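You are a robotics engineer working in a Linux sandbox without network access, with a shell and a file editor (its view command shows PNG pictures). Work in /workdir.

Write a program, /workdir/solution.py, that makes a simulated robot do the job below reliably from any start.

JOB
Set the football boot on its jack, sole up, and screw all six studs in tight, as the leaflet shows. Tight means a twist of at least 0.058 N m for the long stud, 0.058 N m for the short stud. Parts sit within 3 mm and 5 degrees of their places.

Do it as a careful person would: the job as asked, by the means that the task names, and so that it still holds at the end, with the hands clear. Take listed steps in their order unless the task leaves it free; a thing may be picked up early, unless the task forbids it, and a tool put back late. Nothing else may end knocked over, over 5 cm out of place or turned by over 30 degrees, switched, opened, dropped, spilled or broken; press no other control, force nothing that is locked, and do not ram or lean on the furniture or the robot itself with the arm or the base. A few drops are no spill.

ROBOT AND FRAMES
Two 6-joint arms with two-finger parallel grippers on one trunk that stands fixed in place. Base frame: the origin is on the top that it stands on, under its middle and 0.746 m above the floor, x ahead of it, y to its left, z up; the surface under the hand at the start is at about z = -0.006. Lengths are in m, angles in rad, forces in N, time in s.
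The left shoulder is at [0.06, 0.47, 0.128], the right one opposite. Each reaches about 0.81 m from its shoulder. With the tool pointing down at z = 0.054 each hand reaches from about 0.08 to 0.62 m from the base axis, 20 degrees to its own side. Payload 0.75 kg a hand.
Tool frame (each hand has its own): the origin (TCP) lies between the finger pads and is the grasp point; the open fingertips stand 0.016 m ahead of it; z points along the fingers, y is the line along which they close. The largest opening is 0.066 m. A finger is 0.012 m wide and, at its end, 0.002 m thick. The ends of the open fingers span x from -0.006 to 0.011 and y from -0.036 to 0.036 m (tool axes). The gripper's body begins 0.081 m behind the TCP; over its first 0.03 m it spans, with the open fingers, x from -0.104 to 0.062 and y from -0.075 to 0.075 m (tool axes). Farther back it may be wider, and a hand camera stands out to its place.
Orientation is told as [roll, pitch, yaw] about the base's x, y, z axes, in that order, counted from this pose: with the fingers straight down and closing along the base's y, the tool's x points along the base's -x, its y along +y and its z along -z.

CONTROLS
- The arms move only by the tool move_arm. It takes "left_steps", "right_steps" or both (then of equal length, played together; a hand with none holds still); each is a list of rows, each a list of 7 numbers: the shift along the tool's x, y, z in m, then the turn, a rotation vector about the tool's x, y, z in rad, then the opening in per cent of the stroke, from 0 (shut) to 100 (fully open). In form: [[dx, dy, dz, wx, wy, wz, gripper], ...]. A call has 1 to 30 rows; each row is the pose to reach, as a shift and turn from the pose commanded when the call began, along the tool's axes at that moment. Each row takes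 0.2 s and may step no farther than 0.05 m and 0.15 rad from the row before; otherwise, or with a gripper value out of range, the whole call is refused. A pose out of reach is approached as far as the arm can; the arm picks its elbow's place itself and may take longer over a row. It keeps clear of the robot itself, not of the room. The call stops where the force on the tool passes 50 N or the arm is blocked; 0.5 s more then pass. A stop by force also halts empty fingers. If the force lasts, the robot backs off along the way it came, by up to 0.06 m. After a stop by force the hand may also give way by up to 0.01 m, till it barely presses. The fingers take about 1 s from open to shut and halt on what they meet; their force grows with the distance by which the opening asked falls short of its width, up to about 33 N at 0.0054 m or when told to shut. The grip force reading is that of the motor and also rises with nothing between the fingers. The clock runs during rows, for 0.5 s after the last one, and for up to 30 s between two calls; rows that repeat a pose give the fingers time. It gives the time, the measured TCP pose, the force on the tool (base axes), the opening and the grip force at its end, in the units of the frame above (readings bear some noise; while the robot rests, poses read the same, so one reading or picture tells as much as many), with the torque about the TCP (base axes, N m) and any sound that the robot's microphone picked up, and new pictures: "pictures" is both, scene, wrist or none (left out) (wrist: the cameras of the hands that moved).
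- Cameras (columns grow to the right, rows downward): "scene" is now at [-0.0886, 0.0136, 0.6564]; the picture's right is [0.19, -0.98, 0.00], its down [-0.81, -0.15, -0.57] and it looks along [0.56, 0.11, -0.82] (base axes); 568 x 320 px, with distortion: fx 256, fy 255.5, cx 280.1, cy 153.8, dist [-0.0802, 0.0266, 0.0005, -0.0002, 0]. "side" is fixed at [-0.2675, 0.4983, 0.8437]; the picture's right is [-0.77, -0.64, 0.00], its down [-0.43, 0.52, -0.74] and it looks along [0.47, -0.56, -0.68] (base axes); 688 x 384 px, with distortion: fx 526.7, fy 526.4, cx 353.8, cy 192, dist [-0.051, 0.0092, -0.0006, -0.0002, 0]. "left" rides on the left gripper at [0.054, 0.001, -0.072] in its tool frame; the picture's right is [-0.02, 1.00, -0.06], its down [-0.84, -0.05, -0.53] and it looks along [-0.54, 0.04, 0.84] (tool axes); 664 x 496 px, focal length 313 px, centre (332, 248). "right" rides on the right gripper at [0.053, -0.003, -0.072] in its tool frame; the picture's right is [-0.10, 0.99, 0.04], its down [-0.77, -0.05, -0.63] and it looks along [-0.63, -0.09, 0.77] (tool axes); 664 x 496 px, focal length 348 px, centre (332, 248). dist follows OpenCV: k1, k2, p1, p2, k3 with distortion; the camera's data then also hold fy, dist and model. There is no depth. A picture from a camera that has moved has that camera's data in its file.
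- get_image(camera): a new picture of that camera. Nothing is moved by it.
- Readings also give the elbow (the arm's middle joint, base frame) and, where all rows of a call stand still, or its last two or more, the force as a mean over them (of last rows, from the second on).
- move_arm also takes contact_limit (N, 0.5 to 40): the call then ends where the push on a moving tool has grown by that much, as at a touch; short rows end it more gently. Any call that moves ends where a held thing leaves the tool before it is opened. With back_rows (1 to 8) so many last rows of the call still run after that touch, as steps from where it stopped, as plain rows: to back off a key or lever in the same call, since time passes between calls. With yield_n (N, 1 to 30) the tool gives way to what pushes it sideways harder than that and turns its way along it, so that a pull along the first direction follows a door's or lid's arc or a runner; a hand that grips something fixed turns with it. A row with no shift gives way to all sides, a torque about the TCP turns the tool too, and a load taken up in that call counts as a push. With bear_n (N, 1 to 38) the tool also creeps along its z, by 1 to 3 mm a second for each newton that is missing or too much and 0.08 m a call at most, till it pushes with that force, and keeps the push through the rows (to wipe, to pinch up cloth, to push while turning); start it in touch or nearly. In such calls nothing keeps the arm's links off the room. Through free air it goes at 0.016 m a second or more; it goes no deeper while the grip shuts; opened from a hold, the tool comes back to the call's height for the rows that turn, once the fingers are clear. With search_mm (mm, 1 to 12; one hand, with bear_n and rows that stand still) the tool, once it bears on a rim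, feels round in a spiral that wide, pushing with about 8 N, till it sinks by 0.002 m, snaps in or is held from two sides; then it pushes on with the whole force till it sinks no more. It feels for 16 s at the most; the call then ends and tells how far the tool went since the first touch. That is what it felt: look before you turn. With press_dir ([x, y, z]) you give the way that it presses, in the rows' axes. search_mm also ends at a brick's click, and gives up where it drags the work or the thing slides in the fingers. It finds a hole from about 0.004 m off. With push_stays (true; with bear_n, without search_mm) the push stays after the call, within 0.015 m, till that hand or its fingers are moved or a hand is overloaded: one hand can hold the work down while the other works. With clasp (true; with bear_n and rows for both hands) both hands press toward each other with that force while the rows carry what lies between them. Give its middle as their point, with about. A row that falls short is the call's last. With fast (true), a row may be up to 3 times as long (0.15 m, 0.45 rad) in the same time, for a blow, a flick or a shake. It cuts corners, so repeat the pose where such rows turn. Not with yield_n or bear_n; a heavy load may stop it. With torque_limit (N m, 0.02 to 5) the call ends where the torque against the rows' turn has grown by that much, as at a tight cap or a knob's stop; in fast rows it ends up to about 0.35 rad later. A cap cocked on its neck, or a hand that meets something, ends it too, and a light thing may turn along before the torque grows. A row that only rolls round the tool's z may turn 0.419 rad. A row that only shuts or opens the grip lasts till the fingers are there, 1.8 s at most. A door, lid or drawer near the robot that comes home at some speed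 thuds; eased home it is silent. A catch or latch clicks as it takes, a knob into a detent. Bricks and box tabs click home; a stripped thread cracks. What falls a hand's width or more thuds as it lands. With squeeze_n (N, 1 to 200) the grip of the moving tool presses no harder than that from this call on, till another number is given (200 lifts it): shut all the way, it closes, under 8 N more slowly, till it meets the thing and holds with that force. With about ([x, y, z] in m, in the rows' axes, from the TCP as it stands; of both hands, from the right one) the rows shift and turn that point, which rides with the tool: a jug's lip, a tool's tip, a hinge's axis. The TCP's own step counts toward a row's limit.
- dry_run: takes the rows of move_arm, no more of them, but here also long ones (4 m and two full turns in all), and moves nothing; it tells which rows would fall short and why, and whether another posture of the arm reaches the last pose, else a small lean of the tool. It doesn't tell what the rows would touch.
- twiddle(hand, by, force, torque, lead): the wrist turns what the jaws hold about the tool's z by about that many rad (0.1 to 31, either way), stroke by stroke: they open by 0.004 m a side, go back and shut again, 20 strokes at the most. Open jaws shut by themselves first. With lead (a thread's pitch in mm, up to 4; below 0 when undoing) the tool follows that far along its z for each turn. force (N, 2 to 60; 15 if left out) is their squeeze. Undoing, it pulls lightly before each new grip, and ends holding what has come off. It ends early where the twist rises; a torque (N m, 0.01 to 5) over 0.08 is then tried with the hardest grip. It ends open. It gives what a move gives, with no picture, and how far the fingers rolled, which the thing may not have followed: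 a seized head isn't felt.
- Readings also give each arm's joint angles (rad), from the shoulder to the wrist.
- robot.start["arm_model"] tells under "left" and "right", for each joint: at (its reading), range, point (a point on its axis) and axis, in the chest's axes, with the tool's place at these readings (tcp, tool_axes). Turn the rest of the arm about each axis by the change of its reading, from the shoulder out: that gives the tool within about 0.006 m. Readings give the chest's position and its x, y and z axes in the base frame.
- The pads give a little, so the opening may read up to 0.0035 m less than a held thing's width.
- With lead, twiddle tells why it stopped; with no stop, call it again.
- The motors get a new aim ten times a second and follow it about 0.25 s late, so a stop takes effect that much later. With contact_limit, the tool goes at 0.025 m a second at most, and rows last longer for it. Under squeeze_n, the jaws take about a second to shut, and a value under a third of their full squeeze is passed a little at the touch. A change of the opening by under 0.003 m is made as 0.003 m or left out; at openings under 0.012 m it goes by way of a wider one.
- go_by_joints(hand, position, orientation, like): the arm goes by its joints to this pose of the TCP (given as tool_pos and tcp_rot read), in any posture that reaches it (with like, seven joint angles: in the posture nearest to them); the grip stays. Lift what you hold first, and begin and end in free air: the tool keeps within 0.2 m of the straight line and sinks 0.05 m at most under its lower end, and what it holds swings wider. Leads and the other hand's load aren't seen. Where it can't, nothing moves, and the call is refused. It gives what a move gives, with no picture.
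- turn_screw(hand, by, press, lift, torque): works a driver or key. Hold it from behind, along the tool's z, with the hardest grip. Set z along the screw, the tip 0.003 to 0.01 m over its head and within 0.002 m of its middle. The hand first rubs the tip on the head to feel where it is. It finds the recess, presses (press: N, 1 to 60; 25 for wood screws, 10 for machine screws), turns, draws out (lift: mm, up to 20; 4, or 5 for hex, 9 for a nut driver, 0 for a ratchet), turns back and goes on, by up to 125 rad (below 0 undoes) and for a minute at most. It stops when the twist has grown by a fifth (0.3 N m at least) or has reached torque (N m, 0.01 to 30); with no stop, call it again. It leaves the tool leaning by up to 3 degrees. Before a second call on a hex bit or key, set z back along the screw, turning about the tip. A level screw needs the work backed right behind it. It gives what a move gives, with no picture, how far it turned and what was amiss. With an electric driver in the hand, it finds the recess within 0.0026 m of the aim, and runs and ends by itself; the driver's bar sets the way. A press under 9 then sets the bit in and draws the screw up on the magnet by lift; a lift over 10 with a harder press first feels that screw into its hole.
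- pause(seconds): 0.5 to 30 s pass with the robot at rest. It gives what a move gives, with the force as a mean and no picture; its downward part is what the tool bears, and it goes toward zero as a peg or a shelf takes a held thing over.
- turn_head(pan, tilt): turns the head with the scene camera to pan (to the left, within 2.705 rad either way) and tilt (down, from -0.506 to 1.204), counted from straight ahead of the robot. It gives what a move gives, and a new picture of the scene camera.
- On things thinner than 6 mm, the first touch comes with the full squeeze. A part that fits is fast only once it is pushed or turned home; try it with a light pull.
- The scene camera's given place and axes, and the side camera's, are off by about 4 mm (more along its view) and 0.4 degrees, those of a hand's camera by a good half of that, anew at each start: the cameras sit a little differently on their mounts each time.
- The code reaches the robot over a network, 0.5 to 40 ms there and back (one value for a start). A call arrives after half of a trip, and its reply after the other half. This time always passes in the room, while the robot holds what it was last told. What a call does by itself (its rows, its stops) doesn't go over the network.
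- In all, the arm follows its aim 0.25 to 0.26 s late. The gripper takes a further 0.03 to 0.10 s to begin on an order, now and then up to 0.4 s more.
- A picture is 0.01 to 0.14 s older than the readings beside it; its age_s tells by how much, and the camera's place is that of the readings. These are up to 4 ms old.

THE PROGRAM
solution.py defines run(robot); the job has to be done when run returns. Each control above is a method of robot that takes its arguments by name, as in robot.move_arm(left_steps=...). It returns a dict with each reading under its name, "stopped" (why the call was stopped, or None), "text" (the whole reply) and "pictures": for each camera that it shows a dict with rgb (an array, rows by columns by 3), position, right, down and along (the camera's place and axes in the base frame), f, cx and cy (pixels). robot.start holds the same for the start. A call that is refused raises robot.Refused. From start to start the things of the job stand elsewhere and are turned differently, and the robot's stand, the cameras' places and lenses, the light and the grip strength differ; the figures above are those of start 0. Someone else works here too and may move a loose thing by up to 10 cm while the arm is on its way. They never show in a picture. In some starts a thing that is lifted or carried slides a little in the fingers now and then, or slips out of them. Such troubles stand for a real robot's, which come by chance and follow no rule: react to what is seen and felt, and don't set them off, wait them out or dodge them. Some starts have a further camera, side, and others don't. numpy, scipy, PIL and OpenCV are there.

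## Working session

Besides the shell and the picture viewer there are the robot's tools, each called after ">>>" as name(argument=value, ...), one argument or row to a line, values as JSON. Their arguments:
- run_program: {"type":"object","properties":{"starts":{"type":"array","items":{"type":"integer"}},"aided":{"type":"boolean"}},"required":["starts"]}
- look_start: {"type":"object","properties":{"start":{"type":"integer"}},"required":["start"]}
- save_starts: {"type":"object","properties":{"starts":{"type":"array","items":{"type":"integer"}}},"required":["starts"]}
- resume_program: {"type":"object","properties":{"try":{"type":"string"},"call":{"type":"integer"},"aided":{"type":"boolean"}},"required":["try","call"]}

Start 0 reads:
time_s: 0.0
left_tool_pos: [0.3947, 0.469, 0.2387]
left_tcp_rot: [0.002, 0.021, 0.0]
left_wrist_force: [0.6, 0.0, 0.6]
left_wrist_torque: [0.04, 0.01, -0.02]
left_width: 0.066
left_grip_force: 0.1
left_joint angles: [0.005, -0.068, 0.0, 1.614, -0.002, 1.616, 0.003]
left_elbow: [0.0992, 0.4698, 0.4312]
right_tool_pos: [0.3715, -0.3765, 0.2466]
right_tcp_rot: [-0.002, 0.019, -0.004]
right_wrist_force: [0.3, 0.3, -0.4]
right_wrist_torque: [0.0, 0.01, -0.04]
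right_width: 0.066
right_grip_force: 0.1
right_joint angles: [0.288, -0.101, 0.0, 1.625, 0.003, 1.635, 0.293]
right_elbow: [0.088, -0.4619, 0.432]
chest position: [0.0, 0.0001, 0.128]
chest axes: [[1.0, 0.0003, 0.0], [-0.0003, 1.0, 0.0], [0.0, 0.0, 1.0]]
head pan, tilt: [0.188, 0.962]
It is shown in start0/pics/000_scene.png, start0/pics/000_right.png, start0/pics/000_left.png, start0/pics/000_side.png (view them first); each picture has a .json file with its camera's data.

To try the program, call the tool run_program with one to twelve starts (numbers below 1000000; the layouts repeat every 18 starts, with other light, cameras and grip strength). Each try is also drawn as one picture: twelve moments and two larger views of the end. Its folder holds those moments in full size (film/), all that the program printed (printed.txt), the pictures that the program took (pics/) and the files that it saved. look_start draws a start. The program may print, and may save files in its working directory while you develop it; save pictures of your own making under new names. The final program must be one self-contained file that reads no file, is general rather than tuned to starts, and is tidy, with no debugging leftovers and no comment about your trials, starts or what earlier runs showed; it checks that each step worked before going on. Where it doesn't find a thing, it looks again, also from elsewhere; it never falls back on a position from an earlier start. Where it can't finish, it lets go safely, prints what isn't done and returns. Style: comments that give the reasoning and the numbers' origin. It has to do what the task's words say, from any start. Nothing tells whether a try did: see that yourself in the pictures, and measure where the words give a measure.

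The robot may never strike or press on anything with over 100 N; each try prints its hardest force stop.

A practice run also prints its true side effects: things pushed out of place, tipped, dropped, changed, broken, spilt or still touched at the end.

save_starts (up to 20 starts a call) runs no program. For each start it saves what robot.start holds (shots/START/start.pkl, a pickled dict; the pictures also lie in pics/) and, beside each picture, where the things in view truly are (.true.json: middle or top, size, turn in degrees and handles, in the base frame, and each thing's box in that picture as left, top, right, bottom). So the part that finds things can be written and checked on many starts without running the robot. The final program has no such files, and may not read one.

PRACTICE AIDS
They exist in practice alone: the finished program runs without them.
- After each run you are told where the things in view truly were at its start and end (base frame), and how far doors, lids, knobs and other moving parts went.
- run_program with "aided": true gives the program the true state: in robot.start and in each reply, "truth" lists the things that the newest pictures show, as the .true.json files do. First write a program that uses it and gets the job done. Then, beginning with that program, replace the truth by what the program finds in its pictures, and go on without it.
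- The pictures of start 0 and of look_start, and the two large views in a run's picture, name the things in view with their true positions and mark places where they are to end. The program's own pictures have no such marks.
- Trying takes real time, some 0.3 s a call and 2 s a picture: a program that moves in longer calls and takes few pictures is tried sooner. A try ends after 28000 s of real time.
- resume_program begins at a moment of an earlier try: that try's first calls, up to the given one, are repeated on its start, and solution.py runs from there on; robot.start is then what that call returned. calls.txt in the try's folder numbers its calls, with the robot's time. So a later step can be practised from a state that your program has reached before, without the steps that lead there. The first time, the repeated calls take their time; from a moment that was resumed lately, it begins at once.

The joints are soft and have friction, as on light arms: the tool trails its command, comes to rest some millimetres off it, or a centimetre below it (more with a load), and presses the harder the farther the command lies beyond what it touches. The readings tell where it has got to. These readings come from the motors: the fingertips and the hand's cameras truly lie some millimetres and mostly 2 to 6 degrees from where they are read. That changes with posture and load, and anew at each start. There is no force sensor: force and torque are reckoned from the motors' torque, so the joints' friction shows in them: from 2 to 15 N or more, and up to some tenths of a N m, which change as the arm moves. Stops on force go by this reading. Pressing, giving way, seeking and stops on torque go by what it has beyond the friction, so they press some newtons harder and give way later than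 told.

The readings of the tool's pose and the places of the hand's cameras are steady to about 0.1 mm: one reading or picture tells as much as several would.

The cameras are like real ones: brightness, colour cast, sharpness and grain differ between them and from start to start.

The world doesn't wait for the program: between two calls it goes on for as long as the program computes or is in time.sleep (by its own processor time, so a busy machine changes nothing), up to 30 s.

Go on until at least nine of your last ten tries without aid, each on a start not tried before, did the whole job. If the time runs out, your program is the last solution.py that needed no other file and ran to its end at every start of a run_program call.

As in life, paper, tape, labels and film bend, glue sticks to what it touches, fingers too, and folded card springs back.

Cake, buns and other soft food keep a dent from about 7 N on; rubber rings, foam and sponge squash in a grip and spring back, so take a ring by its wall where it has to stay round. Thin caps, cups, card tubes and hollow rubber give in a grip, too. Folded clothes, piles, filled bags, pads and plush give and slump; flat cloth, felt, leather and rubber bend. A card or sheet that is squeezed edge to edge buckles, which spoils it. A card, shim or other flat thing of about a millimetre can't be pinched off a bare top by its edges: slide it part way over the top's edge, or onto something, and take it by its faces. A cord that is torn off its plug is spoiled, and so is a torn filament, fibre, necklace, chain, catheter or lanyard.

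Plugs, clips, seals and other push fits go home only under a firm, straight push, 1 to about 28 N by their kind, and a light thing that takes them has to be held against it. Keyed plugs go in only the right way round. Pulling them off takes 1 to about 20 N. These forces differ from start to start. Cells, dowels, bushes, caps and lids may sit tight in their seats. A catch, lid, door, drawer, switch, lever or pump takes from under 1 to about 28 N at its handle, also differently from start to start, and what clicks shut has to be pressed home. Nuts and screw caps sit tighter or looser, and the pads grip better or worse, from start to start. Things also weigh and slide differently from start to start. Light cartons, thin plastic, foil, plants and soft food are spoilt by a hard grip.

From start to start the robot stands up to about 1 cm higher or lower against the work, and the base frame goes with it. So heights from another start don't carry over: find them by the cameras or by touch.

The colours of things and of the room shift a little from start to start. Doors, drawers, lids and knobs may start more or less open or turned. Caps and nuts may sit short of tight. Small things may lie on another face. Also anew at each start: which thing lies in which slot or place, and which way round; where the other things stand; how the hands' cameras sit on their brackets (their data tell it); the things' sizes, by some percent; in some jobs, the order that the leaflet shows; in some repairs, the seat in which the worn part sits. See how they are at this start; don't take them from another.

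```bash
cd /workdir; ls -laR . | head -50; for f in start0/pics/*.json; do echo $f; cat $f; echo; done; nproc; free -g; python3 -c "import cv2, numpy, scipy; print(cv2.__version__, numpy.__version__, scipy.__version__)"
```

```text
.:
total 16
drwxr-xr-x  4 agent agent 4096 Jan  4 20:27 .
drwxr-xr-x 22 root  root  4096 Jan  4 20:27 ..
drwxr-xr-x  2 agent agent 4096 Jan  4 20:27 pics
drwxr-xr-x  3 agent agent 4096 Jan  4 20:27 start0

./pics:
total 8
drwxr-xr-x 2 agent agent 4096 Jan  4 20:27 .
drwxr-xr-x 4 agent agent 4096 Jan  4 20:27 ..

./start0:
total 12
drwxr-xr-x 3 agent agent 4096 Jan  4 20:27 .
drwxr-xr-x 4 agent agent 4096 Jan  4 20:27 ..
drwxr-xr-x 2 agent agent 4096 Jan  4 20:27 pics

./start0/pics:
total 1364
drwxr-xr-x 2 agent agent   4096 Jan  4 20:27 .
drwxr-xr-x 3 agent agent   4096 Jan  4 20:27 ..
-rw-r--r-- 1 agent agent    197 Jan  1  1970 000_left.json
-rw-r--r-- 1 agent agent 400879 Jan  1  1970 000_left.png
-rw-r--r-- 1 agent agent    201 Jan  1  1970 000_right.json
-rw-r--r-- 1 agent agent 372741 Jan  1  1970 000_right.png
-rw-r--r-- 1 agent agent    277 Jan  1  1970 000_scene.json
-rw-r--r-- 1 agent agent 248323 Jan  1  1970 000_scene.png
-rw-r--r-- 1 agent agent    279 Jan  1  1970 000_side.json
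-rw-r--r-- 1 agent agent 340453 Jan  1  1970 000_side.png
start0/pics/000_left.json
{"position": [0.3428, 0.4696, 0.3129], "right": [0.0166, 0.9979, 0.0626], "down": [0.8559, -0.0466, 0.5151], "along": [0.5169, 0.045, -0.8548], "f": 313.2, "cx": 332.0, "cy": 248.0, "age_s": 0.074}
start0/pics/000_right.json
{"position": [0.3204, -0.3795, 0.3184], "right": [0.0981, 0.9944, -0.0391], "down": [0.7851, -0.0532, 0.6171], "along": [0.6115, -0.0912, -0.7859], "f": 347.8, "cx": 332.0, "cy": 248.0, "age_s": 0.085}
start0/pics/000_scene.json
{"position": [-0.0886, 0.0136, 0.6564], "right": [0.1878, -0.9822, 0.0], "down": [-0.806, -0.1541, -0.5715], "along": [0.5613, 0.1073, -0.8206], "f": 256.0, "cx": 280.1, "cy": 153.8, "fy": 255.5, "dist": [-0.0802, 0.0266, 0.0005, -0.0002, 0], "model": "radial", "age_s": 0.107}
start0/pics/000_side.json
{"position": [-0.2675, 0.4983, 0.8437], "right": [-0.7651, -0.6439, 0.0], "down": [-0.4349, 0.5167, -0.7375], "along": [0.4749, -0.5642, -0.6753], "f": 526.7, "cx": 353.8, "cy": 192.0, "fy": 526.4, "dist": [-0.051, 0.0092, -0.0006, -0.0002, 0], "model": "radial", "age_s": 0.093}
2
               total        used        free      shared  buff/cache   available
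Mem:               3           0           3           0           0           3
Swap:              0           0           0
4.12.0 2.3.5 1.16.1
```

View /workdir/start0/pics/000_scene.png

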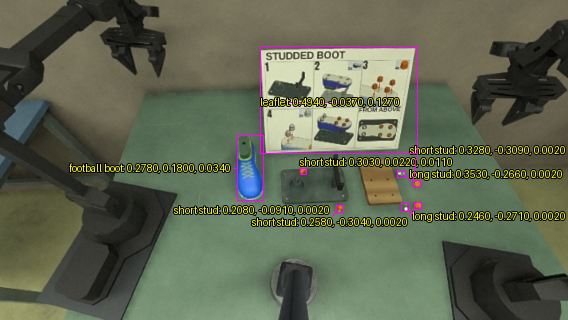

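View /workdir/start0/pics/000_right.png

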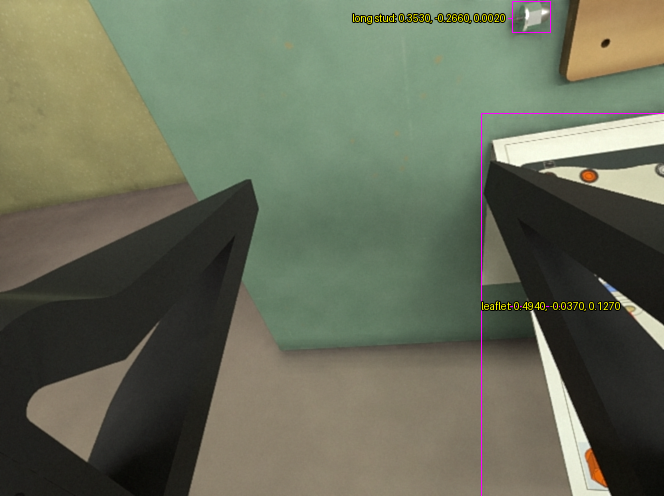

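View /workdir/start0/pics/000_left.png

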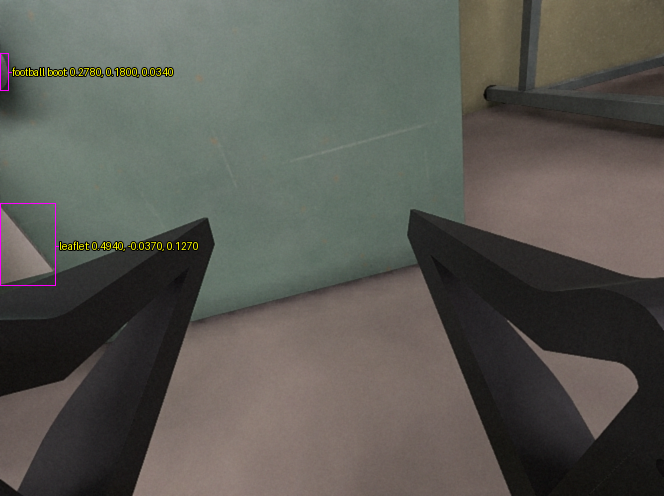

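View /workdir/start0/pics/000_side.png

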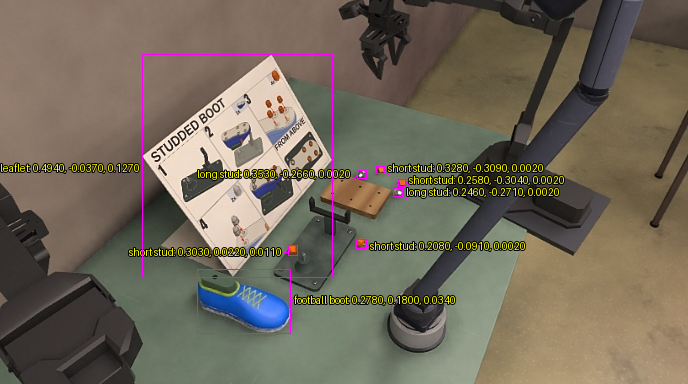

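>>> save_starts(
  starts=[0,1,2,3,4,5,6,7,8,9,10,11,12,13,14,15,16,17],
)

```text
shots/0: start.pkl, pics/000_scene.true.json, pics/000_right.true.json, pics/000_left.true.json, pics/000_side.true.json
shots/1: start.pkl, pics/000_scene.true.json, pics/000_right.true.json, pics/000_left.true.json, pics/000_side.true.json
shots/2: start.pkl, pics/000_scene.true.json, pics/000_right.true.json, pics/000_left.true.json, pics/000_side.true.json
shots/3: start.pkl, pics/000_scene.true.json, pics/000_right.true.json, pics/000_left.true.json, pics/000_side.true.json
shots/4: start.pkl, pics/000_scene.true.json, pics/000_right.true.json, pics/000_left.true.json, pics/000_side.true.json
shots/5: start.pkl, pics/000_scene.true.json, pics/000_right.true.json, pics/000_left.true.json, pics/000_side.true.json
shots/6: start.pkl, pics/000_scene.true.json, pics/000_right.true.json, pics/000_left.true.json, pics/000_side.true.json
shots/7: start.pkl, pics/000_scene.true.json, pics/000_right.true.json, pics/000_left.true.json, pics/000_side.true.json
shots/8: start.pkl, pics/000_scene.true.json, pics/000_right.true.json, pics/000_left.true.json, pics/000_side.true.json
shots/9: start.pkl, pics/000_scene.true.json, pics/000_right.true.json, pics/000_left.true.json, pics/000_side.true.json
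shots/10: start.pkl, pics/000_scene.true.json, pics/000_right.true.json, pics/000_left.true.json, pics/000_side.true.json
shots/11: start.pkl, pics/000_scene.true.json, pics/000_right.true.json, pics/000_left.true.json, pics/000_side.true.json
shots/12: start.pkl, pics/000_scene.true.json, pics/000_right.true.json, pics/000_left.true.json, pics/000_side.true.json
shots/13: start.pkl, pics/000_scene.true.json, pics/000_right.true.json, pics/000_left.true.json, pics/000_side.true.json
shots/14: start.pkl, pics/000_scene.true.json, pics/000_right.true.json, pics/000_left.true.json, pics/000_side.true.json
shots/15: start.pkl, pics/000_scene.true.json, pics/000_right.true.json, pics/000_left.true.json, pics/000_side.true.json
shots/16: start.pkl, pics/000_scene.true.json, pics/000_right.true.json, pics/000_left.true.json, pics/000_side.true.json
shots/17: start.pkl, pics/000_scene.true.json, pics/000_right.true.json, pics/000_left.true.json, pics/000_side.true.json
```

```bash
cd /workdir; ls -R shots | head -60; cat shots/0/pics/*.true.json
```

```text
shots:
0
1
10
11
12
13
14
15
16
17
2
3
4
5
6
7
8
9

shots/0:
pics
start.pkl

shots/0/pics:
000_left.json
000_left.png
000_left.true.json
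000_right.json
000_right.png
000_right.true.json
000_scene.json
000_scene.png
000_scene.true.json
000_side.json
000_side.png
000_side.true.json

shots/1:
pics
start.pkl

shots/1/pics:
000_left.json
000_left.png
000_left.true.json
000_right.json
000_right.png
000_right.true.json
000_scene.json
000_scene.png
000_scene.true.json
000_side.json
000_side.png
000_side.true.json

shots/10:
pics
start.pkl

{"time_s": 0.0, "things": [{"name": "football boot", "centre": [0.278, 0.18, 0.034], "size": [0.182, 0.074, 0.08], "yaw": -162.0, "tilt": 180, "foot_top_z": [-0.006, 0.074], "box": [0, 53, 8, 90]}, {"name": "long stud", "centre": [0.246, -0.271, 0.002], "size": [0.015, 0.017, 0.023], "yaw": -180.0, "tilt": 90, "foot_top_z": [-0.006, 0.009]}, {"name": "long stud", "centre": [0.353, -0.266, 0.002], "size": [0.015, 0.017, 0.023], "yaw": 103.0, "tilt": 90, "foot_top_z": [-0.006, 0.009]}, {"name": "short stud", "centre": [0.303, 0.022, 0.011], "size": [0.015, 0.017, 0.02], "yaw": 146.0, "tilt": 90, "foot_top_z": [0.004, 0.019]}, {"name": "short stud", "centre": [0.208, -0.091, 0.002], "size": [0.015, 0.017, 0.02], "yaw": 4.0, "tilt": 90, "foot_top_z": [-0.006, 0.009]}, {"name": "short stud", "centre": [0.258, -0.304, 0.002], "size": [0.015, 0.017, 0.02], "yaw": -148.0, "tilt": 90, "foot_top_z": [-0.006, 0.009]}, {"name": "short stud", "centre": [0.328, -0.309, 0.002], "size": [0.015, 0.017, 0.02], "yaw": -128.0, "tilt": 90, "foot_top_z": [-0.006, 0.009]}, {"name": "leaflet", "centre": [0.494, -0.037, 0.127], "size": [0.42, 0.193, 0.265], "yaw": -77.0, "tilt": 0, "foot_top_z": [-0.006, 0.26], "box": [0, 203, 55, 285]}]}{"time_s": 0.0, "things": [{"name": "football boot", "centre": [0.278, 0.18, 0.034], "size": [0.182, 0.074, 0.08], "yaw": -162.0, "tilt": 180, "foot_top_z": [-0.006, 0.074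]}, {"name": "long stud", "centre": [0.246, -0.271, 0.002], "size": [0.015, 0.017, 0.023], "yaw": -180.0, "tilt": 90, "foot_top_z": [-0.006, 0.009]}, {"name": "long stud", "centre": [0.353, -0.266, 0.002], "size": [0.015, 0.017, 0.023], "yaw": 103.0, "tilt": 90, "foot_top_z": [-0.006, 0.009], "box": [512, 1, 550, 32]}, {"name": "short stud", "centre": [0.303, 0.022, 0.011], "size": [0.015, 0.017, 0.02], "yaw": 146.0, "tilt": 90, "foot_top_z": [0.004, 0.019]}, {"name": "short stud", "centre": [0.208, -0.091, 0.002], "size": [0.015, 0.017, 0.02], "yaw": 4.0, "tilt": 90, "foot_top_z": [-0.006, 0.009]}, {"name": "short stud", "centre": [0.258, -0.304, 0.002], "size": [0.015, 0.017, 0.02], "yaw": -148.0, "tilt": 90, "foot_top_z": [-0.006, 0.009]}, {"name": "short stud", "centre": [0.328, -0.309, 0.002], "size": [0.015, 0.017, 0.02], "yaw": -128.0, "tilt": 90, "foot_top_z": [-0.006, 0.009]}, {"name": "leaflet", "centre": [0.494, -0.037, 0.127], "size": [0.42, 0.193, 0.265], "yaw": -77.0, "tilt": 0, "foot_top_z": [-0.006, 0.26], "box": [481, 113, 664, 496]}]}{"time_s": 0.0, "things": [{"name": "football boot", "centre": [0.278, 0.18, 0.034], "size": [0.182, 0.074, 0.08], "yaw": -162.0, "tilt": 180, "foot_top_z": [-0.006, 0.074], "box": [237, 135, 263, 200]}, {"name": "long stud", "centre": [0.246, -0.271, 0.002], "size": [0.015, 0.017, 0.023], "yaw": -180.0, "tilt": 90, "foot_top_z": [-0.006, 0.009], "box": [401, 203, 409, 211]}, {"name": "long stud", "centre": [0.353, -0.266, 0.002], "size": [0.015, 0.017, 0.023], "yaw": 103.0, "tilt": 90, "foot_top_z": [-0.006, 0.009], "box": [397, 170, 405, 177]}, {"name": "short stud", "centre": [0.303, 0.022, 0.011], "size": [0.015, 0.017, 0.02], "yaw": 146.0, "tilt": 90, "foot_top_z": [0.004, 0.019], "box": [300, 168, 306, 174]}, {"name":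 "short stud", "centre": [0.208, -0.091, 0.002], "size": [0.015, 0.017, 0.02], "yaw": 4.0, "tilt": 90, "foot_top_z": [-0.006, 0.009], "box": [336, 205, 343, 212]}, {"name": "short stud", "centre": [0.258, -0.304, 0.002], "size": [0.015, 0.017, 0.02], "yaw": -148.0, "tilt": 90, "foot_top_z": [-0.006, 0.009], "box": [414, 202, 421, 209]}, {"name": "short stud", "centre": [0.328, -0.309, 0.002], "size": [0.015, 0.017, 0.02], "yaw": -128.0, "tilt": 90, "foot_top_z": [-0.006, 0.009], "box": [413, 180, 420, 187]}, {"name": "leaflet", "centre": [0.494, -0.037, 0.127], "size": [0.42, 0.193, 0.265], "yaw": -77.0, "tilt": 0, "foot_top_z": [-0.006, 0.26], "box": [260, 46, 417, 153]}]}{"time_s": 0.0, "things": [{"name": "football boot", "centre": [0.278, 0.18, 0.034], "size": [0.182, 0.074, 0.08], "yaw": -162.0, "tilt": 180, "foot_top_z": [-0.006, 0.074], "box": [197, 269, 290, 333]}, {"name": "long stud", "centre": [0.246, -0.271, 0.002], "size": [0.015, 0.017, 0.023], "yaw": -180.0, "tilt": 90, "foot_top_z": [-0.006, 0.009], "box": [393, 188, 402, 196]}, {"name": "long stud", "centre": [0.353, -0.266, 0.002], "size": [0.015, 0.017, 0.023], "yaw": 103.0, "tilt": 90, "foot_top_z": [-0.006, 0.009], "box": [357, 170, 366, 178]}, {"name": "short stud", "centre": [0.303, 0.022, 0.011], "size": [0.015, 0.017, 0.02], "yaw": 146.0, "tilt": 90, "foot_top_z": [0.004, 0.019], "box": [288, 245, 297, 255]}, {"name": "short stud", "centre": [0.208, -0.091, 0.002], "size": [0.015, 0.017, 0.02], "yaw": 4.0, "tilt": 90, "foot_top_z": [-0.006, 0.009], "box": [356, 239, 366, 248]}, {"name": "short stud", "centre": [0.258, -0.304, 0.002], "size": [0.015, 0.017, 0.02], "yaw": -148.0, "tilt": 90, "foot_top_z": [-0.006, 0.009], "box": [398, 179, 405, 186]}, {"name": "short stud", "centre": [0.328, -0.309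, 0.002], "size": [0.015, 0.017, 0.02], "yaw": -128.0, "tilt": 90, "foot_top_z": [-0.006, 0.009], "box": [376, 166, 384, 173]}, {"name": "leaflet", "centre": [0.494, -0.037, 0.127], "size": [0.42, 0.193, 0.265], "yaw": -77.0, "tilt": 0, "foot_top_z": [-0.006, 0.26], "box": [142, 54, 332, 277]}]}
```

```bash
cd /workdir; mkdir -p dev; cat > dev/mont.py <<'E'
import cv2, numpy as np, json, pickle
for part in range(3):
    ims=[]
    for s in range(part*6,part*6+6):
        im=cv2.imread(f'shots/{s}/pics/000_scene.png')
        im=cv2.resize(im,(852,480),interpolation=cv2.INTER_CUBIC)
        cv2.putText(im,str(s),(10,30),0,1,(0,255,255),2)
        ims.append(im)
    cv2.imwrite(f'dev/scene{part}.png',np.vstack([np.hstack(ims[i:i+2]) for i in (0,2,4)]))
for s in range(18):
    t=json.load(open(f'shots/{s}/pics/000_scene.true.json'))
    st=pickle.load(open(f'shots/{s}/start.pkl','rb'))
    print(s, {k:(v['rgb'].shape[:2],v['f']) for k,v in st['pictures'].items()}, st['left_tool_pos'], st['right_tool_pos'])
    for th in t['things']:
        print('   ',th['name'],th['centre'],th['size'],th['yaw'],th['tilt'],th['foot_top_z'], [k for k in th if k not in('name','centre','size','yaw','tilt','foot_top_z','box')])
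st=pickle.load(open('shots/0/start.pkl','rb'))
for k,v in st.items():
    if k!='pictures': print(k,v)
print({k:v for k,v in st['pictures']['scene'].items() if k!='rgb'})
E
python3 dev/mont.py
```

```text
0 {'scene': ((320, 568), 256.0), 'right': ((496, 664), 347.8), 'left': ((496, 664), 313.2), 'side': ((384, 688), 526.7)} [0.3947, 0.469, 0.2387] [0.3715, -0.3765, 0.2466]
    football boot [0.278, 0.18, 0.034] [0.182, 0.074, 0.08] -162.0 180 [-0.006, 0.074] []
    long stud [0.246, -0.271, 0.002] [0.015, 0.017, 0.023] -180.0 90 [-0.006, 0.009] []
    long stud [0.353, -0.266, 0.002] [0.015, 0.017, 0.023] 103.0 90 [-0.006, 0.009] []
    short stud [0.303, 0.022, 0.011] [0.015, 0.017, 0.02] 146.0 90 [0.004, 0.019] []
    short stud [0.208, -0.091, 0.002] [0.015, 0.017, 0.02] 4.0 90 [-0.006, 0.009] []
    short stud [0.258, -0.304, 0.002] [0.015, 0.017, 0.02] -148.0 90 [-0.006, 0.009] []
    short stud [0.328, -0.309, 0.002] [0.015, 0.017, 0.02] -128.0 90 [-0.006, 0.009] []
    leaflet [0.494, -0.037, 0.127] [0.42, 0.193, 0.265] -77.0 0 [-0.006, 0.26] []
1 {'scene': ((320, 568), 279.1), 'right': ((496, 664), 361.5), 'left': ((496, 664), 342.4), 'side': ((384, 688), 488.3)} [0.2985, 0.1918, 0.2956] [0.3259, -0.1334, 0.2388]
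    football boot [0.365, 0.205, 0.028] [0.172, 0.07, 0.076] 166.0 180 [-0.009, 0.066] []
    long stud [0.23, -0.145, -0.003] [0.014, 0.016, 0.022] 159.0 90 [-0.009, 0.004] []
    long stud [0.444, 0.109, -0.003] [0.014, 0.016, 0.022] 175.0 90 [-0.009, 0.004] []
    short stud [0.306, 0.016, 0.007] [0.014, 0.016, 0.018] 74.0 90 [0.0, 0.014] []
    short stud [0.21, -0.217, -0.003] [0.014, 0.016, 0.018] 19.0 90 [-0.009, 0.004] []
    short stud [0.223, -0.004, -0.003] [0.014, 0.016, 0.018] -59.0 90 [-0.009, 0.004] []
    short stud [0.475, 0.043, -0.003] [0.014, 0.016, 0.018] 160.0 90 [-0.009, 0.004] []
    leaflet [0.605, 0.038, 0.123] [0.42, 0.193, 0.265] -91.0 0 [-0.009, 0.256] []
2 {'scene': ((320, 568), 236.1), 'right': ((496, 664), 358.9), 'left': ((496, 664), 326.1), 'side': ((384, 688), 461.3)} [0.348, 0.0573, 0.2441] [0.3677, -0.265, 0.2466]
    football boot [0.244, 0.239, 0.035] [0.176, 0.072, 0.078] 150.0 180 [-0.004, 0.074] []
    long stud [0.143, 0.042, 0.003] [0.014, 0.016, 0.023] 59.0 90 [-0.004, 0.01] []
    long stud [0.261, -0.28, 0.003] [0.014, 0.016, 0.023] 76.0 90 [-0.004, 0.01] []
    short stud [0.107, -0.066, 0.003] [0.014, 0.016, 0.019] -162.0 90 [-0.004, 0.01] []
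    short stud [0.322, -0.028, 0.003] [0.014, 0.016, 0.019] 168.0 90 [-0.004, 0.01] []
    short stud [0.294, -0.166, 0.003] [0.014, 0.016, 0.019] 3.0 90 [-0.004, 0.01] []
    short stud [0.144, -0.25, 0.003] [0.014, 0.016, 0.019] 143.0 90 [-0.004, 0.01] []
    leaflet [0.486, -0.096, 0.128] [0.42, 0.193, 0.265] -107.0 0 [-0.004, 0.261] []
3 {'scene': ((320, 568), 247.5), 'right': ((496, 664), 349.6), 'left': ((496, 664), 331.6), 'side': ((384, 688), 526.7)} [0.3001, 0.47, 0.3235] [0.2671, -0.4034, 0.3786]
    football boot [0.241, 0.068, 0.035] [0.175, 0.072, 0.077] -172.0 180 [-0.003, 0.074] []
    long stud [0.208, -0.017, 0.004] [0.014, 0.016, 0.023] 18.0 90 [-0.003, 0.011] []
    long stud [0.294, -0.23, 0.004] [0.014, 0.016, 0.023] 125.0 90 [-0.003, 0.011] []
    short stud [0.348, -0.079, 0.004] [0.014, 0.016, 0.019] -94.0 90 [-0.003, 0.011] []
    short stud [0.35, -0.211, 0.004] [0.014, 0.016, 0.019] -153.0 90 [-0.003, 0.011] []
    short stud [0.343, -0.126, 0.004] [0.014, 0.016, 0.019] -113.0 90 [-0.003, 0.011] []
    short stud [0.125, -0.242, 0.004] [0.014, 0.016, 0.019] 139.0 90 [-0.003, 0.011] []
4 {'scene': ((320, 568), 212.7), 'right': ((496, 664), 355.8), 'left': ((496, 664), 357.1), 'side': ((384, 688), 492.8)} [0.3254, 0.1377, 0.2806] [0.3264, -0.132, 0.2484]
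    football boot [0.157, 0.244, 0.038] [0.185, 0.076, 0.082] -111.0 180 [-0.003, 0.078] []
    long stud [0.295, 0.054, 0.004] [0.015, 0.017, 0.024] 76.0 90 [-0.003, 0.012] []
    long stud [0.34, -0.04, 0.004] [0.015, 0.017, 0.024] -82.0 90 [-0.003, 0.012] []
    short stud [0.153, 0.032, 0.004] [0.015, 0.017, 0.02] 70.0 90 [-0.003, 0.012] []
    short stud [0.384, -0.156, 0.004] [0.015, 0.017, 0.02] -48.0 90 [-0.003, 0.012] []
    short stud [0.298, 0.141, 0.004] [0.015, 0.017, 0.02] -5.0 90 [-0.003, 0.012] []
    short stud [0.253, -0.081, 0.004] [0.015, 0.017, 0.02] -77.0 90 [-0.003, 0.012] []
    leaflet [0.503, 0.044, 0.129] [0.42, 0.193, 0.265] -76.0 0 [-0.003, 0.262] []
5 {'scene': ((320, 568), 230.8), 'right': ((496, 664), 375.8), 'left': ((496, 664), 299.5), 'side': ((384, 688), 480.9)} [0.2749, 0.3826, 0.3724] [0.2997, -0.4708, 0.3234]
    football boot [0.266, 0.287, 0.04] [0.185, 0.076, 0.082] -173.0 180 [0.0, 0.081] []
    long stud [0.381, 0.026, 0.007] [0.015, 0.017, 0.024] 169.0 90 [0.0, 0.015] []
    long stud [0.189, 0.123, 0.017] [0.015, 0.017, 0.024] 45.0 90 [0.009, 0.024] []
    short stud [0.126, -0.032, 0.007] [0.015, 0.017, 0.02] 146.0 90 [0.0, 0.015] []
    short stud [0.265, 0.103, 0.017] [0.015, 0.017, 0.02] 157.0 90 [0.009, 0.024] []
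    short stud [0.16, -0.157, 0.007] [0.015, 0.017, 0.02] -97.0 90 [0.0, 0.015] []
    short stud [0.208, 0.093, 0.017] [0.015, 0.017, 0.02] -9.0 90 [0.009, 0.024] []
6 {'scene': ((320, 568), 280.4), 'right': ((496, 664), 303.0), 'left': ((496, 664), 322.3), 'side': ((384, 688), 511.2)} [0.4184, 0.3886, 0.2399] [0.2873, -0.0116, 0.2382]
    football boot [0.233, 0.288, 0.029] [0.172, 0.07, 0.076] -157.0 180 [-0.009, 0.067] []
    long stud [0.306, -0.076, -0.002] [0.014, 0.016, 0.022] -85.0 90 [-0.009, 0.005] []
    long stud [0.189, 0.12, -0.002] [0.014, 0.016, 0.022] 96.0 90 [-0.009, 0.005] []
    short stud [0.417, -0.075, -0.002] [0.014, 0.016, 0.018] 46.0 90 [-0.009, 0.005] []
    short stud [0.151, -0.025, -0.002] [0.014, 0.016, 0.018] 93.0 90 [-0.009, 0.005] []
    short stud [0.315, 0.14, -0.001] [0.014, 0.016, 0.018] 175.0 45 [-0.013, 0.01] []
    short stud [0.291, 0.024, 0.007] [0.014, 0.016, 0.018] 60.0 90 [0.0, 0.014] []
    leaflet [0.576, -0.009, 0.124] [0.42, 0.193, 0.265] -94.0 0 [-0.009, 0.257] []
7 {'scene': ((320, 568), 326.6), 'right': ((496, 664), 351.5), 'left': ((496, 664), 309.0), 'side': ((384, 688), 521.4)} [0.3107, 0.1703, 0.2749] [0.2699, -0.0993, 0.2908]
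    football boot [0.287, 0.248, 0.032] [0.172, 0.07, 0.076] -110.0 180 [-0.006, 0.069] []
    long stud [0.265, -0.012, 0.001] [0.014, 0.016, 0.022] -67.0 90 [-0.006, 0.008] []
    long stud [0.237, 0.04, 0.001] [0.014, 0.016, 0.022] 105.0 90 [-0.006, 0.008] []
    short stud [0.224, -0.047, 0.001] [0.014, 0.016, 0.018] -122.0 90 [-0.006, 0.008] []
    short stud [0.47, -0.179, 0.001] [0.014, 0.016, 0.018] 62.0 90 [-0.006, 0.008] []
    short stud [0.286, 0.102, 0.01] [0.014, 0.016, 0.018] 49.0 90 [0.003, 0.017] []
    short stud [0.483, -0.114, 0.001] [0.014, 0.016, 0.018] -61.0 90 [-0.006, 0.008] []
    leaflet [0.612, 0.174, 0.126] [0.42, 0.193, 0.265] -80.0 0 [-0.006, 0.259] []
8 {'scene': ((320, 568), 263.1), 'right': ((496, 664), 378.7), 'left': ((496, 664), 300.0), 'side': ((384, 688), 511.2)} [0.3364, 0.1057, 0.2464] [0.3428, -0.2386, 0.248]
    football boot [0.276, 0.222, 0.037] [0.174, 0.071, 0.077] -154.0 180 [-0.002, 0.075] []
    long stud [0.194, -0.173, 0.005] [0.014, 0.016, 0.022] 167.0 90 [-0.002, 0.012] []
    long stud [0.287, -0.052, 0.015] [0.014, 0.016, 0.022] -51.0 90 [0.008, 0.022] []
    short stud [0.308, -0.163, 0.005] [0.014, 0.016, 0.019] 40.0 90 [-0.002, 0.012] []
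    short stud [0.368, -0.079, 0.005] [0.014, 0.016, 0.019] 149.0 90 [-0.002, 0.012] []
    short stud [0.229, 0.08, 0.005] [0.014, 0.016, 0.019] 148.0 90 [-0.002, 0.012] []
    short stud [0.291, -0.323, 0.005] [0.014, 0.016, 0.019] 81.0 90 [-0.002, 0.012] []
    leaflet [0.532, -0.184, 0.131] [0.42, 0.193, 0.265] -98.0 0 [-0.002, 0.264] []
9 {'scene': ((320, 568), 246.9), 'right': ((496, 664), 376.7), 'left': ((496, 664), 332.0), 'side': ((384, 688), 516.3)} [0.2864, 0.034, 0.2711] [0.3227, -0.2661, 0.2923]
    football boot [0.226, 0.215, 0.039] [0.179, 0.073, 0.079] -118.0 180 [-0.001, 0.078] []
    long stud [0.277, -0.036, 0.016] [0.014, 0.017, 0.023] 35.0 90 [0.009, 0.023] []
    long stud [0.282, -0.301, 0.006] [0.014, 0.017, 0.023] 55.0 90 [-0.001, 0.014] []
    short stud [0.344, -0.071, 0.016] [0.014, 0.017, 0.019] 7.0 90 [0.009, 0.023] []
    short stud [0.315, -0.12, 0.006] [0.014, 0.017, 0.019] -107.0 90 [-0.001, 0.014] []
    short stud [0.247, 0.047, 0.016] [0.014, 0.017, 0.019] 64.0 90 [0.009, 0.023] []
    short stud [0.234, -0.223, 0.006] [0.014, 0.017, 0.019] 134.0 90 [-0.001, 0.014] []
    leaflet [0.524, 0.059, 0.132] [0.42, 0.193, 0.265] -60.0 0 [-0.001, 0.264] []
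10 {'scene': ((320, 568), 255.5), 'right': ((496, 664), 361.0), 'left': ((496, 664), 332.1), 'side': ((384, 688), 521.4)} [0.3197, 0.152, 0.2444] [0.3005, -0.1856, 0.3046]
    football boot [0.219, 0.256, 0.033] [0.181, 0.074, 0.08] -104.0 180 [-0.007, 0.073] []
    long stud [0.378, -0.231, 0.001] [0.015, 0.017, 0.023] 82.0 90 [-0.007, 0.008] []
    long stud [0.285, -0.225, 0.001] [0.015, 0.017, 0.023] 105.0 90 [-0.007, 0.008] []
    short stud [0.405, 0.096, 0.001] [0.015, 0.017, 0.019] -136.0 90 [-0.007, 0.008] []
    short stud [0.398, -0.054, 0.001] [0.015, 0.017, 0.019] -13.0 90 [-0.007, 0.008] []
    short stud [0.281, 0.056, 0.01] [0.015, 0.017, 0.019] -9.0 90 [0.003, 0.018] []
    short stud [0.207, -0.093, 0.001] [0.015, 0.017, 0.019] -161.0 90 [-0.007, 0.008] []
    leaflet [0.581, 0.027, 0.126] [0.42, 0.193, 0.265] -90.0 0 [-0.007, 0.259] []
11 {'scene': ((320, 568), 237.5), 'right': ((496, 664), 378.3), 'left': ((496, 664), 300.7), 'side': ((384, 688), 512.7)} [0.324, 0.1423, 0.2409] [0.319, -0.1509, 0.2403]
    football boot [0.359, 0.169, 0.03] [0.175, 0.072, 0.077] 176.0 180 [-0.008, 0.069] []
    long stud [0.336, -0.126, -0.001] [0.014, 0.016, 0.023] 157.0 90 [-0.008, 0.006] []
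    long stud [0.253, -0.013, 0.008] [0.014, 0.016, 0.023] 175.0 90 [0.001, 0.015] []
    short stud [0.357, -0.234, -0.001] [0.014, 0.016, 0.019] 121.0 90 [-0.008, 0.006] []
    short stud [0.155, 0.024, -0.001] [0.014, 0.016, 0.019] 52.0 90 [-0.008, 0.006] []
    short stud [0.247, -0.091, 0.008] [0.014, 0.016, 0.019] -151.0 90 [0.001, 0.015] []
    short stud [0.106, -0.209, -0.001] [0.014, 0.016, 0.019] -177.0 90 [-0.008, 0.006] []
    leaflet [0.522, -0.101, 0.124] [0.42, 0.193, 0.265] -100.0 0 [-0.008, 0.257] []
12 {'scene': ((320, 568), 239.2), 'right': ((496, 664), 310.7), 'left': ((496, 664), 315.0), 'side': ((384, 688), 501.1)} [0.327, 0.1331, 0.2444] [0.3202, -0.1469, 0.2447]
    football boot [0.208, 0.14, 0.034] [0.178, 0.073, 0.078] -138.0 180 [-0.005, 0.073] []
    long stud [0.213, -0.08, 0.002] [0.014, 0.017, 0.023] 7.0 90 [-0.005, 0.009] []
    long stud [0.369, -0.038, 0.002] [0.014, 0.017, 0.023] 11.0 90 [-0.005, 0.009] []
    short stud [0.281, -0.045, 0.011] [0.014, 0.017, 0.019] -5.0 90 [0.004, 0.019] []
    short stud [0.27, 0.007, 0.011] [0.014, 0.017, 0.019] 104.0 90 [0.004, 0.019] []
    short stud [0.38, -0.176, 0.002] [0.014, 0.017, 0.019] -93.0 90 [-0.005, 0.009] []
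    short stud [0.188, -0.14, 0.002] [0.014, 0.017, 0.019] -96.0 90 [-0.005, 0.009] []
    leaflet [0.529, 0.082, 0.127] [0.42, 0.193, 0.265] -71.0 0 [-0.005, 0.26] []
13 {'scene': ((320, 568), 250.8), 'right': ((496, 664), 379.4), 'left': ((496, 664), 370.7), 'side': ((384, 688), 491.9)} [0.3288, 0.1284, 0.2444] [0.3318, -0.1168, 0.2448]
    football boot [0.363, 0.158, 0.034] [0.178, 0.073, 0.078] -167.0 180 [-0.005, 0.074] []
    long stud [0.28, 0.068, 0.002] [0.014, 0.017, 0.023] -93.0 90 [-0.005, 0.01] []
    long stud [0.175, 0.052, 0.002] [0.014, 0.017, 0.023] -126.0 90 [-0.005, 0.01] []
    short stud [0.333, -0.101, 0.002] [0.014, 0.017, 0.019] 142.0 90 [-0.005, 0.01] []
    short stud [0.117, -0.195, 0.002] [0.014, 0.017, 0.019] -161.0 90 [-0.005, 0.01] []
    short stud [0.396, -0.045, 0.002] [0.014, 0.017, 0.019] -58.0 90 [-0.005, 0.01] []
    short stud [0.388, 0.037, 0.002] [0.014, 0.017, 0.019] -30.0 90 [-0.005, 0.01] []
    leaflet [0.537, -0.117, 0.128] [0.42, 0.193, 0.265] -99.0 0 [-0.005, 0.261] []
14 {'scene': ((320, 568), 219.1), 'right': ((496, 664), 317.7), 'left': ((496, 664), 362.6), 'side': ((384, 688), 494.9)} [0.3246, 0.14, 0.2798] [0.2671, -0.1077, 0.2863]
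    football boot [0.236, 0.244, 0.035] [0.182, 0.074, 0.08] 175.0 180 [-0.005, 0.075] []
    long stud [0.315, -0.022, 0.003] [0.015, 0.017, 0.023] 5.0 90 [-0.005, 0.01] []
    long stud [0.193, -0.117, 0.003] [0.015, 0.017, 0.023] 5.0 90 [-0.005, 0.01] []
    short stud [0.254, -0.109, 0.003] [0.015, 0.017, 0.02] -33.0 90 [-0.005, 0.01] []
    short stud [0.373, -0.169, 0.003] [0.015, 0.017, 0.02] -127.0 90 [-0.005, 0.01] []
    short stud [0.172, -0.019, 0.003] [0.015, 0.017, 0.02] -60.0 90 [-0.005, 0.01] []
    short stud [0.281, 0.115, 0.003] [0.015, 0.017, 0.02] -128.0 90 [-0.008, 0.014] []
    leaflet [0.524, -0.055, 0.128] [0.42, 0.193, 0.265] -95.0 0 [-0.005, 0.261] []
15 {'scene': ((320, 568), 258.3), 'right': ((496, 664), 346.5), 'left': ((496, 664), 355.5), 'side': ((384, 688), 445.6)} [0.3147, 0.1624, 0.2497] [0.3254, -0.1352, 0.2485]
    football boot [0.155, 0.234, 0.038] [0.18, 0.074, 0.079] -175.0 180 [-0.001, 0.078] []
    long stud [0.184, -0.168, 0.006] [0.015, 0.017, 0.023] -51.0 90 [-0.001, 0.013] []
    long stud [0.414, -0.069, 0.006] [0.015, 0.017, 0.023] 37.0 90 [-0.001, 0.013] []
    short stud [0.228, -0.29, 0.006] [0.015, 0.017, 0.019] 100.0 90 [-0.001, 0.013] []
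    short stud [0.269, 0.0, 0.016] [0.015, 0.017, 0.019] -180.0 90 [0.008, 0.023] []
    short stud [0.336, 0.09, 0.006] [0.015, 0.017, 0.019] -157.0 90 [-0.001, 0.013] []
    short stud [0.221, -0.112, 0.006] [0.015, 0.017, 0.019] 48.0 90 [-0.001, 0.013] []
    leaflet [0.532, 0.055, 0.131] [0.42, 0.193, 0.265] -84.0 0 [-0.001, 0.264] []
16 {'scene': ((320, 568), 283.8), 'right': ((496, 664), 321.7), 'left': ((496, 664), 356.4), 'side': ((384, 688), 516.3)} [0.3135, 0.1632, 0.2466] [0.3426, -0.0778, 0.2453]
    football boot [0.265, 0.266, 0.036] [0.175, 0.072, 0.077] -132.0 180 [-0.003, 0.075] []
    long stud [0.223, 0.044, 0.005] [0.014, 0.016, 0.023] -34.0 90 [-0.003, 0.012] []
    long stud [0.171, -0.087, 0.005] [0.014, 0.016, 0.023] 53.0 90 [-0.003, 0.012] []
    short stud [0.434, -0.138, 0.005] [0.014, 0.016, 0.019] -119.0 90 [-0.003, 0.012] []
    short stud [0.276, 0.085, 0.014] [0.014, 0.016, 0.019] 164.0 90 [0.007, 0.021] []
    short stud [0.421, 0.127, 0.005] [0.014, 0.016, 0.019] -69.0 90 [-0.003, 0.012] []
    short stud [0.33, -0.224, 0.005] [0.014, 0.016, 0.019] 38.0 90 [-0.003, 0.012] []
    leaflet [0.605, 0.098, 0.13] [0.42, 0.193, 0.265] -87.0 0 [-0.003, 0.263] []
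17 {'scene': ((320, 568), 280.9), 'right': ((496, 664), 301.4), 'left': ((496, 664), 326.0), 'side': ((384, 688), 511.2)} [0.396, 0.4714, 0.277] [0.309, -0.3923, 0.2836]
    football boot [0.173, 0.209, 0.033] [0.181, 0.074, 0.08] -134.0 180 [-0.007, 0.073] []
    long stud [0.094, -0.102, 0.001] [0.015, 0.017, 0.023] 89.0 90 [-0.007, 0.008] []
    long stud [0.127, -0.245, 0.001] [0.015, 0.017, 0.023] -179.0 90 [-0.007, 0.008] []
    short stud [0.372, 0.034, 0.001] [0.015, 0.017, 0.019] 112.0 90 [-0.007, 0.008] []
    short stud [0.091, -0.159, 0.001] [0.015, 0.017, 0.019] -101.0 90 [-0.007, 0.008] []
    short stud [0.163, 0.009, 0.001] [0.015, 0.017, 0.019] 109.0 90 [-0.007, 0.008] []
    short stud [0.161, -0.268, 0.001] [0.015, 0.017, 0.019] -127.0 90 [-0.007, 0.008] []
stopped None
text time_s: 0.0
left_tool_pos: [0.3947, 0.469, 0.2387]
left_tcp_rot: [0.002, 0.021, 0.0]
left_wrist_force: [0.6, 0.0, 0.6]
left_wrist_torque: [0.04, 0.01, -0.02]
left_width: 0.066
left_grip_force: 0.1
left_joint angles: [0.005, -0.068, 0.0, 1.614, -0.002, 1.616, 0.003]
left_elbow: [0.0992, 0.4698, 0.4312]
right_tool_pos: [0.3715, -0.3765, 0.2466]
right_tcp_rot: [-0.002, 0.019, -0.004]
right_wrist_force: [0.3, 0.3, -0.4]
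right_wrist_torque: [0.0, 0.01, -0.04]
right_width: 0.066
right_grip_force: 0.1
right_joint angles: [0.288, -0.101, 0.0, 1.625, 0.003, 1.635, 0.293]
right_elbow: [0.088, -0.4619, 0.432]
chest position: [0.0, 0.0001, 0.128]
chest axes: [[1.0, 0.0003, 0.0], [-0.0003, 1.0, 0.0], [0.0, 0.0, 1.0]]
head pan, tilt: [0.188, 0.962]
time_s 0.0
left_tool_pos [0.3947, 0.469, 0.2387]
left_tcp_rot [0.002, 0.021, 0.0]
left_wrist_force [0.6, 0.0, 0.6]
left_wrist_torque [0.04, 0.01, -0.02]
left_width 0.066
left_grip_force 0.1
left_joint angles [0.005, -0.068, 0.0, 1.614, -0.002, 1.616, 0.003]
left_elbow [0.0992, 0.4698, 0.4312]
right_tool_pos [0.3715, -0.3765, 0.2466]
right_tcp_rot [-0.002, 0.019, -0.004]
right_wrist_force [0.3, 0.3, -0.4]
right_wrist_torque [0.0, 0.01, -0.04]
right_width 0.066
right_grip_force 0.1
right_joint angles [0.288, -0.101, 0.0, 1.625, 0.003, 1.635, 0.293]
right_elbow [0.088, -0.4619, 0.432]
chest position [0.0, 0.0001, 0.128]
chest axes [[1.0, 0.0003, 0.0], [-0.0003, 1.0, 0.0], [0.0, 0.0, 1.0]]
head pan, tilt [0.188, 0.962]
arm_model {'left': {'at': [0.00436, -0.06737, 0.0, 1.6146, -0.00157, 1.61583, 0.00401], 'range': [[-3.05433, 3.05433], [-1.81514, 1.22173], [0.0, 0.0], [0.03491, 3.10669], [-3.05433, 3.05433], [-1.8326, 2.19911], [-3.05433, 3.05433]], 'point': [[0.06, 0.47, -0.048], [0.06, 0.47, 0.0], [0.06, 0.47, 0.0], [0.0992, 0.4698, 0.3034], [0.2992, 0.469, 0.3081], [0.3991, 0.4685, 0.3104], [0.3969, 0.4687, 0.2057]], 'axis': [[0.0, 0.0, -1.0], [0.0044, 1.0, 0.0], [0.0, 0.0, 0.0], [0.0044, 1.0, 0.0], [-0.9997, 0.0044, -0.0235], [0.0043, 1.0, 0.0016], [0.0215, -0.0017, 0.9998]], 'slides': [False, False, False, False, False, False, False], 'tcp': [0.3949, 0.4689, 0.1107], 'tool_axes': [[-0.9998, -0.0005, 0.0207], [-0.0004, 1.0, 0.0017], [-0.0207, 0.0017, -0.9998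]]}, 'right': {'at': [0.2885, -0.10053, 0.0, 1.62525, 0.00401, 1.63607, 0.29234], 'range': [[-3.05433, 3.05433], [-1.81514, 1.22173], [0.0, 0.0], [0.03491, 3.10669], [-3.05433, 3.05433], [-1.8326, 2.19911], [-3.05433, 3.05433]], 'point': [[0.06, -0.47, -0.048], [0.06, -0.47, 0.0], [0.06, -0.47, 0.0], [0.088, -0.4617, 0.3045], [0.2795, -0.4048, 0.3137], [0.3753, -0.3764, 0.3183], [0.3732, -0.3766, 0.2136]], 'axis': [[0.0, 0.0, 1.0], [-0.2846, 0.9587, 0.0], [0.0, 0.0, 0.0], [-0.2846, 0.9587, 0.0], [0.9576, 0.2843, 0.046], [-0.2847, 0.9586, 0.004], [-0.0196, -0.0016, -0.9998]], 'slides': [False, False, False, False, False, False, False], 'tcp': [0.3714, -0.3767, 0.1186], 'tool_axes': [[-0.9998, 0.0044, 0.0188], [0.0044, 1.0, -0.0017], [-0.0188, -0.0016, -0.9998]]}}
{'position': array([-0.0886,  0.0136,  0.6564]), 'right': array([ 0.1878, -0.9822,  0.    ]), 'down': array([-0.806 , -0.1541, -0.5715]), 'along': array([ 0.5613,  0.1073, -0.8206]), 'f': 256.0, 'cx': 280.1, 'cy': 153.8, 'fy': 255.5, 'dist': array([-0.0802,  0.0266,  0.0005, -0.0002,  0.    ]), 'model': 'radial', 'age_s': 0.107}
```

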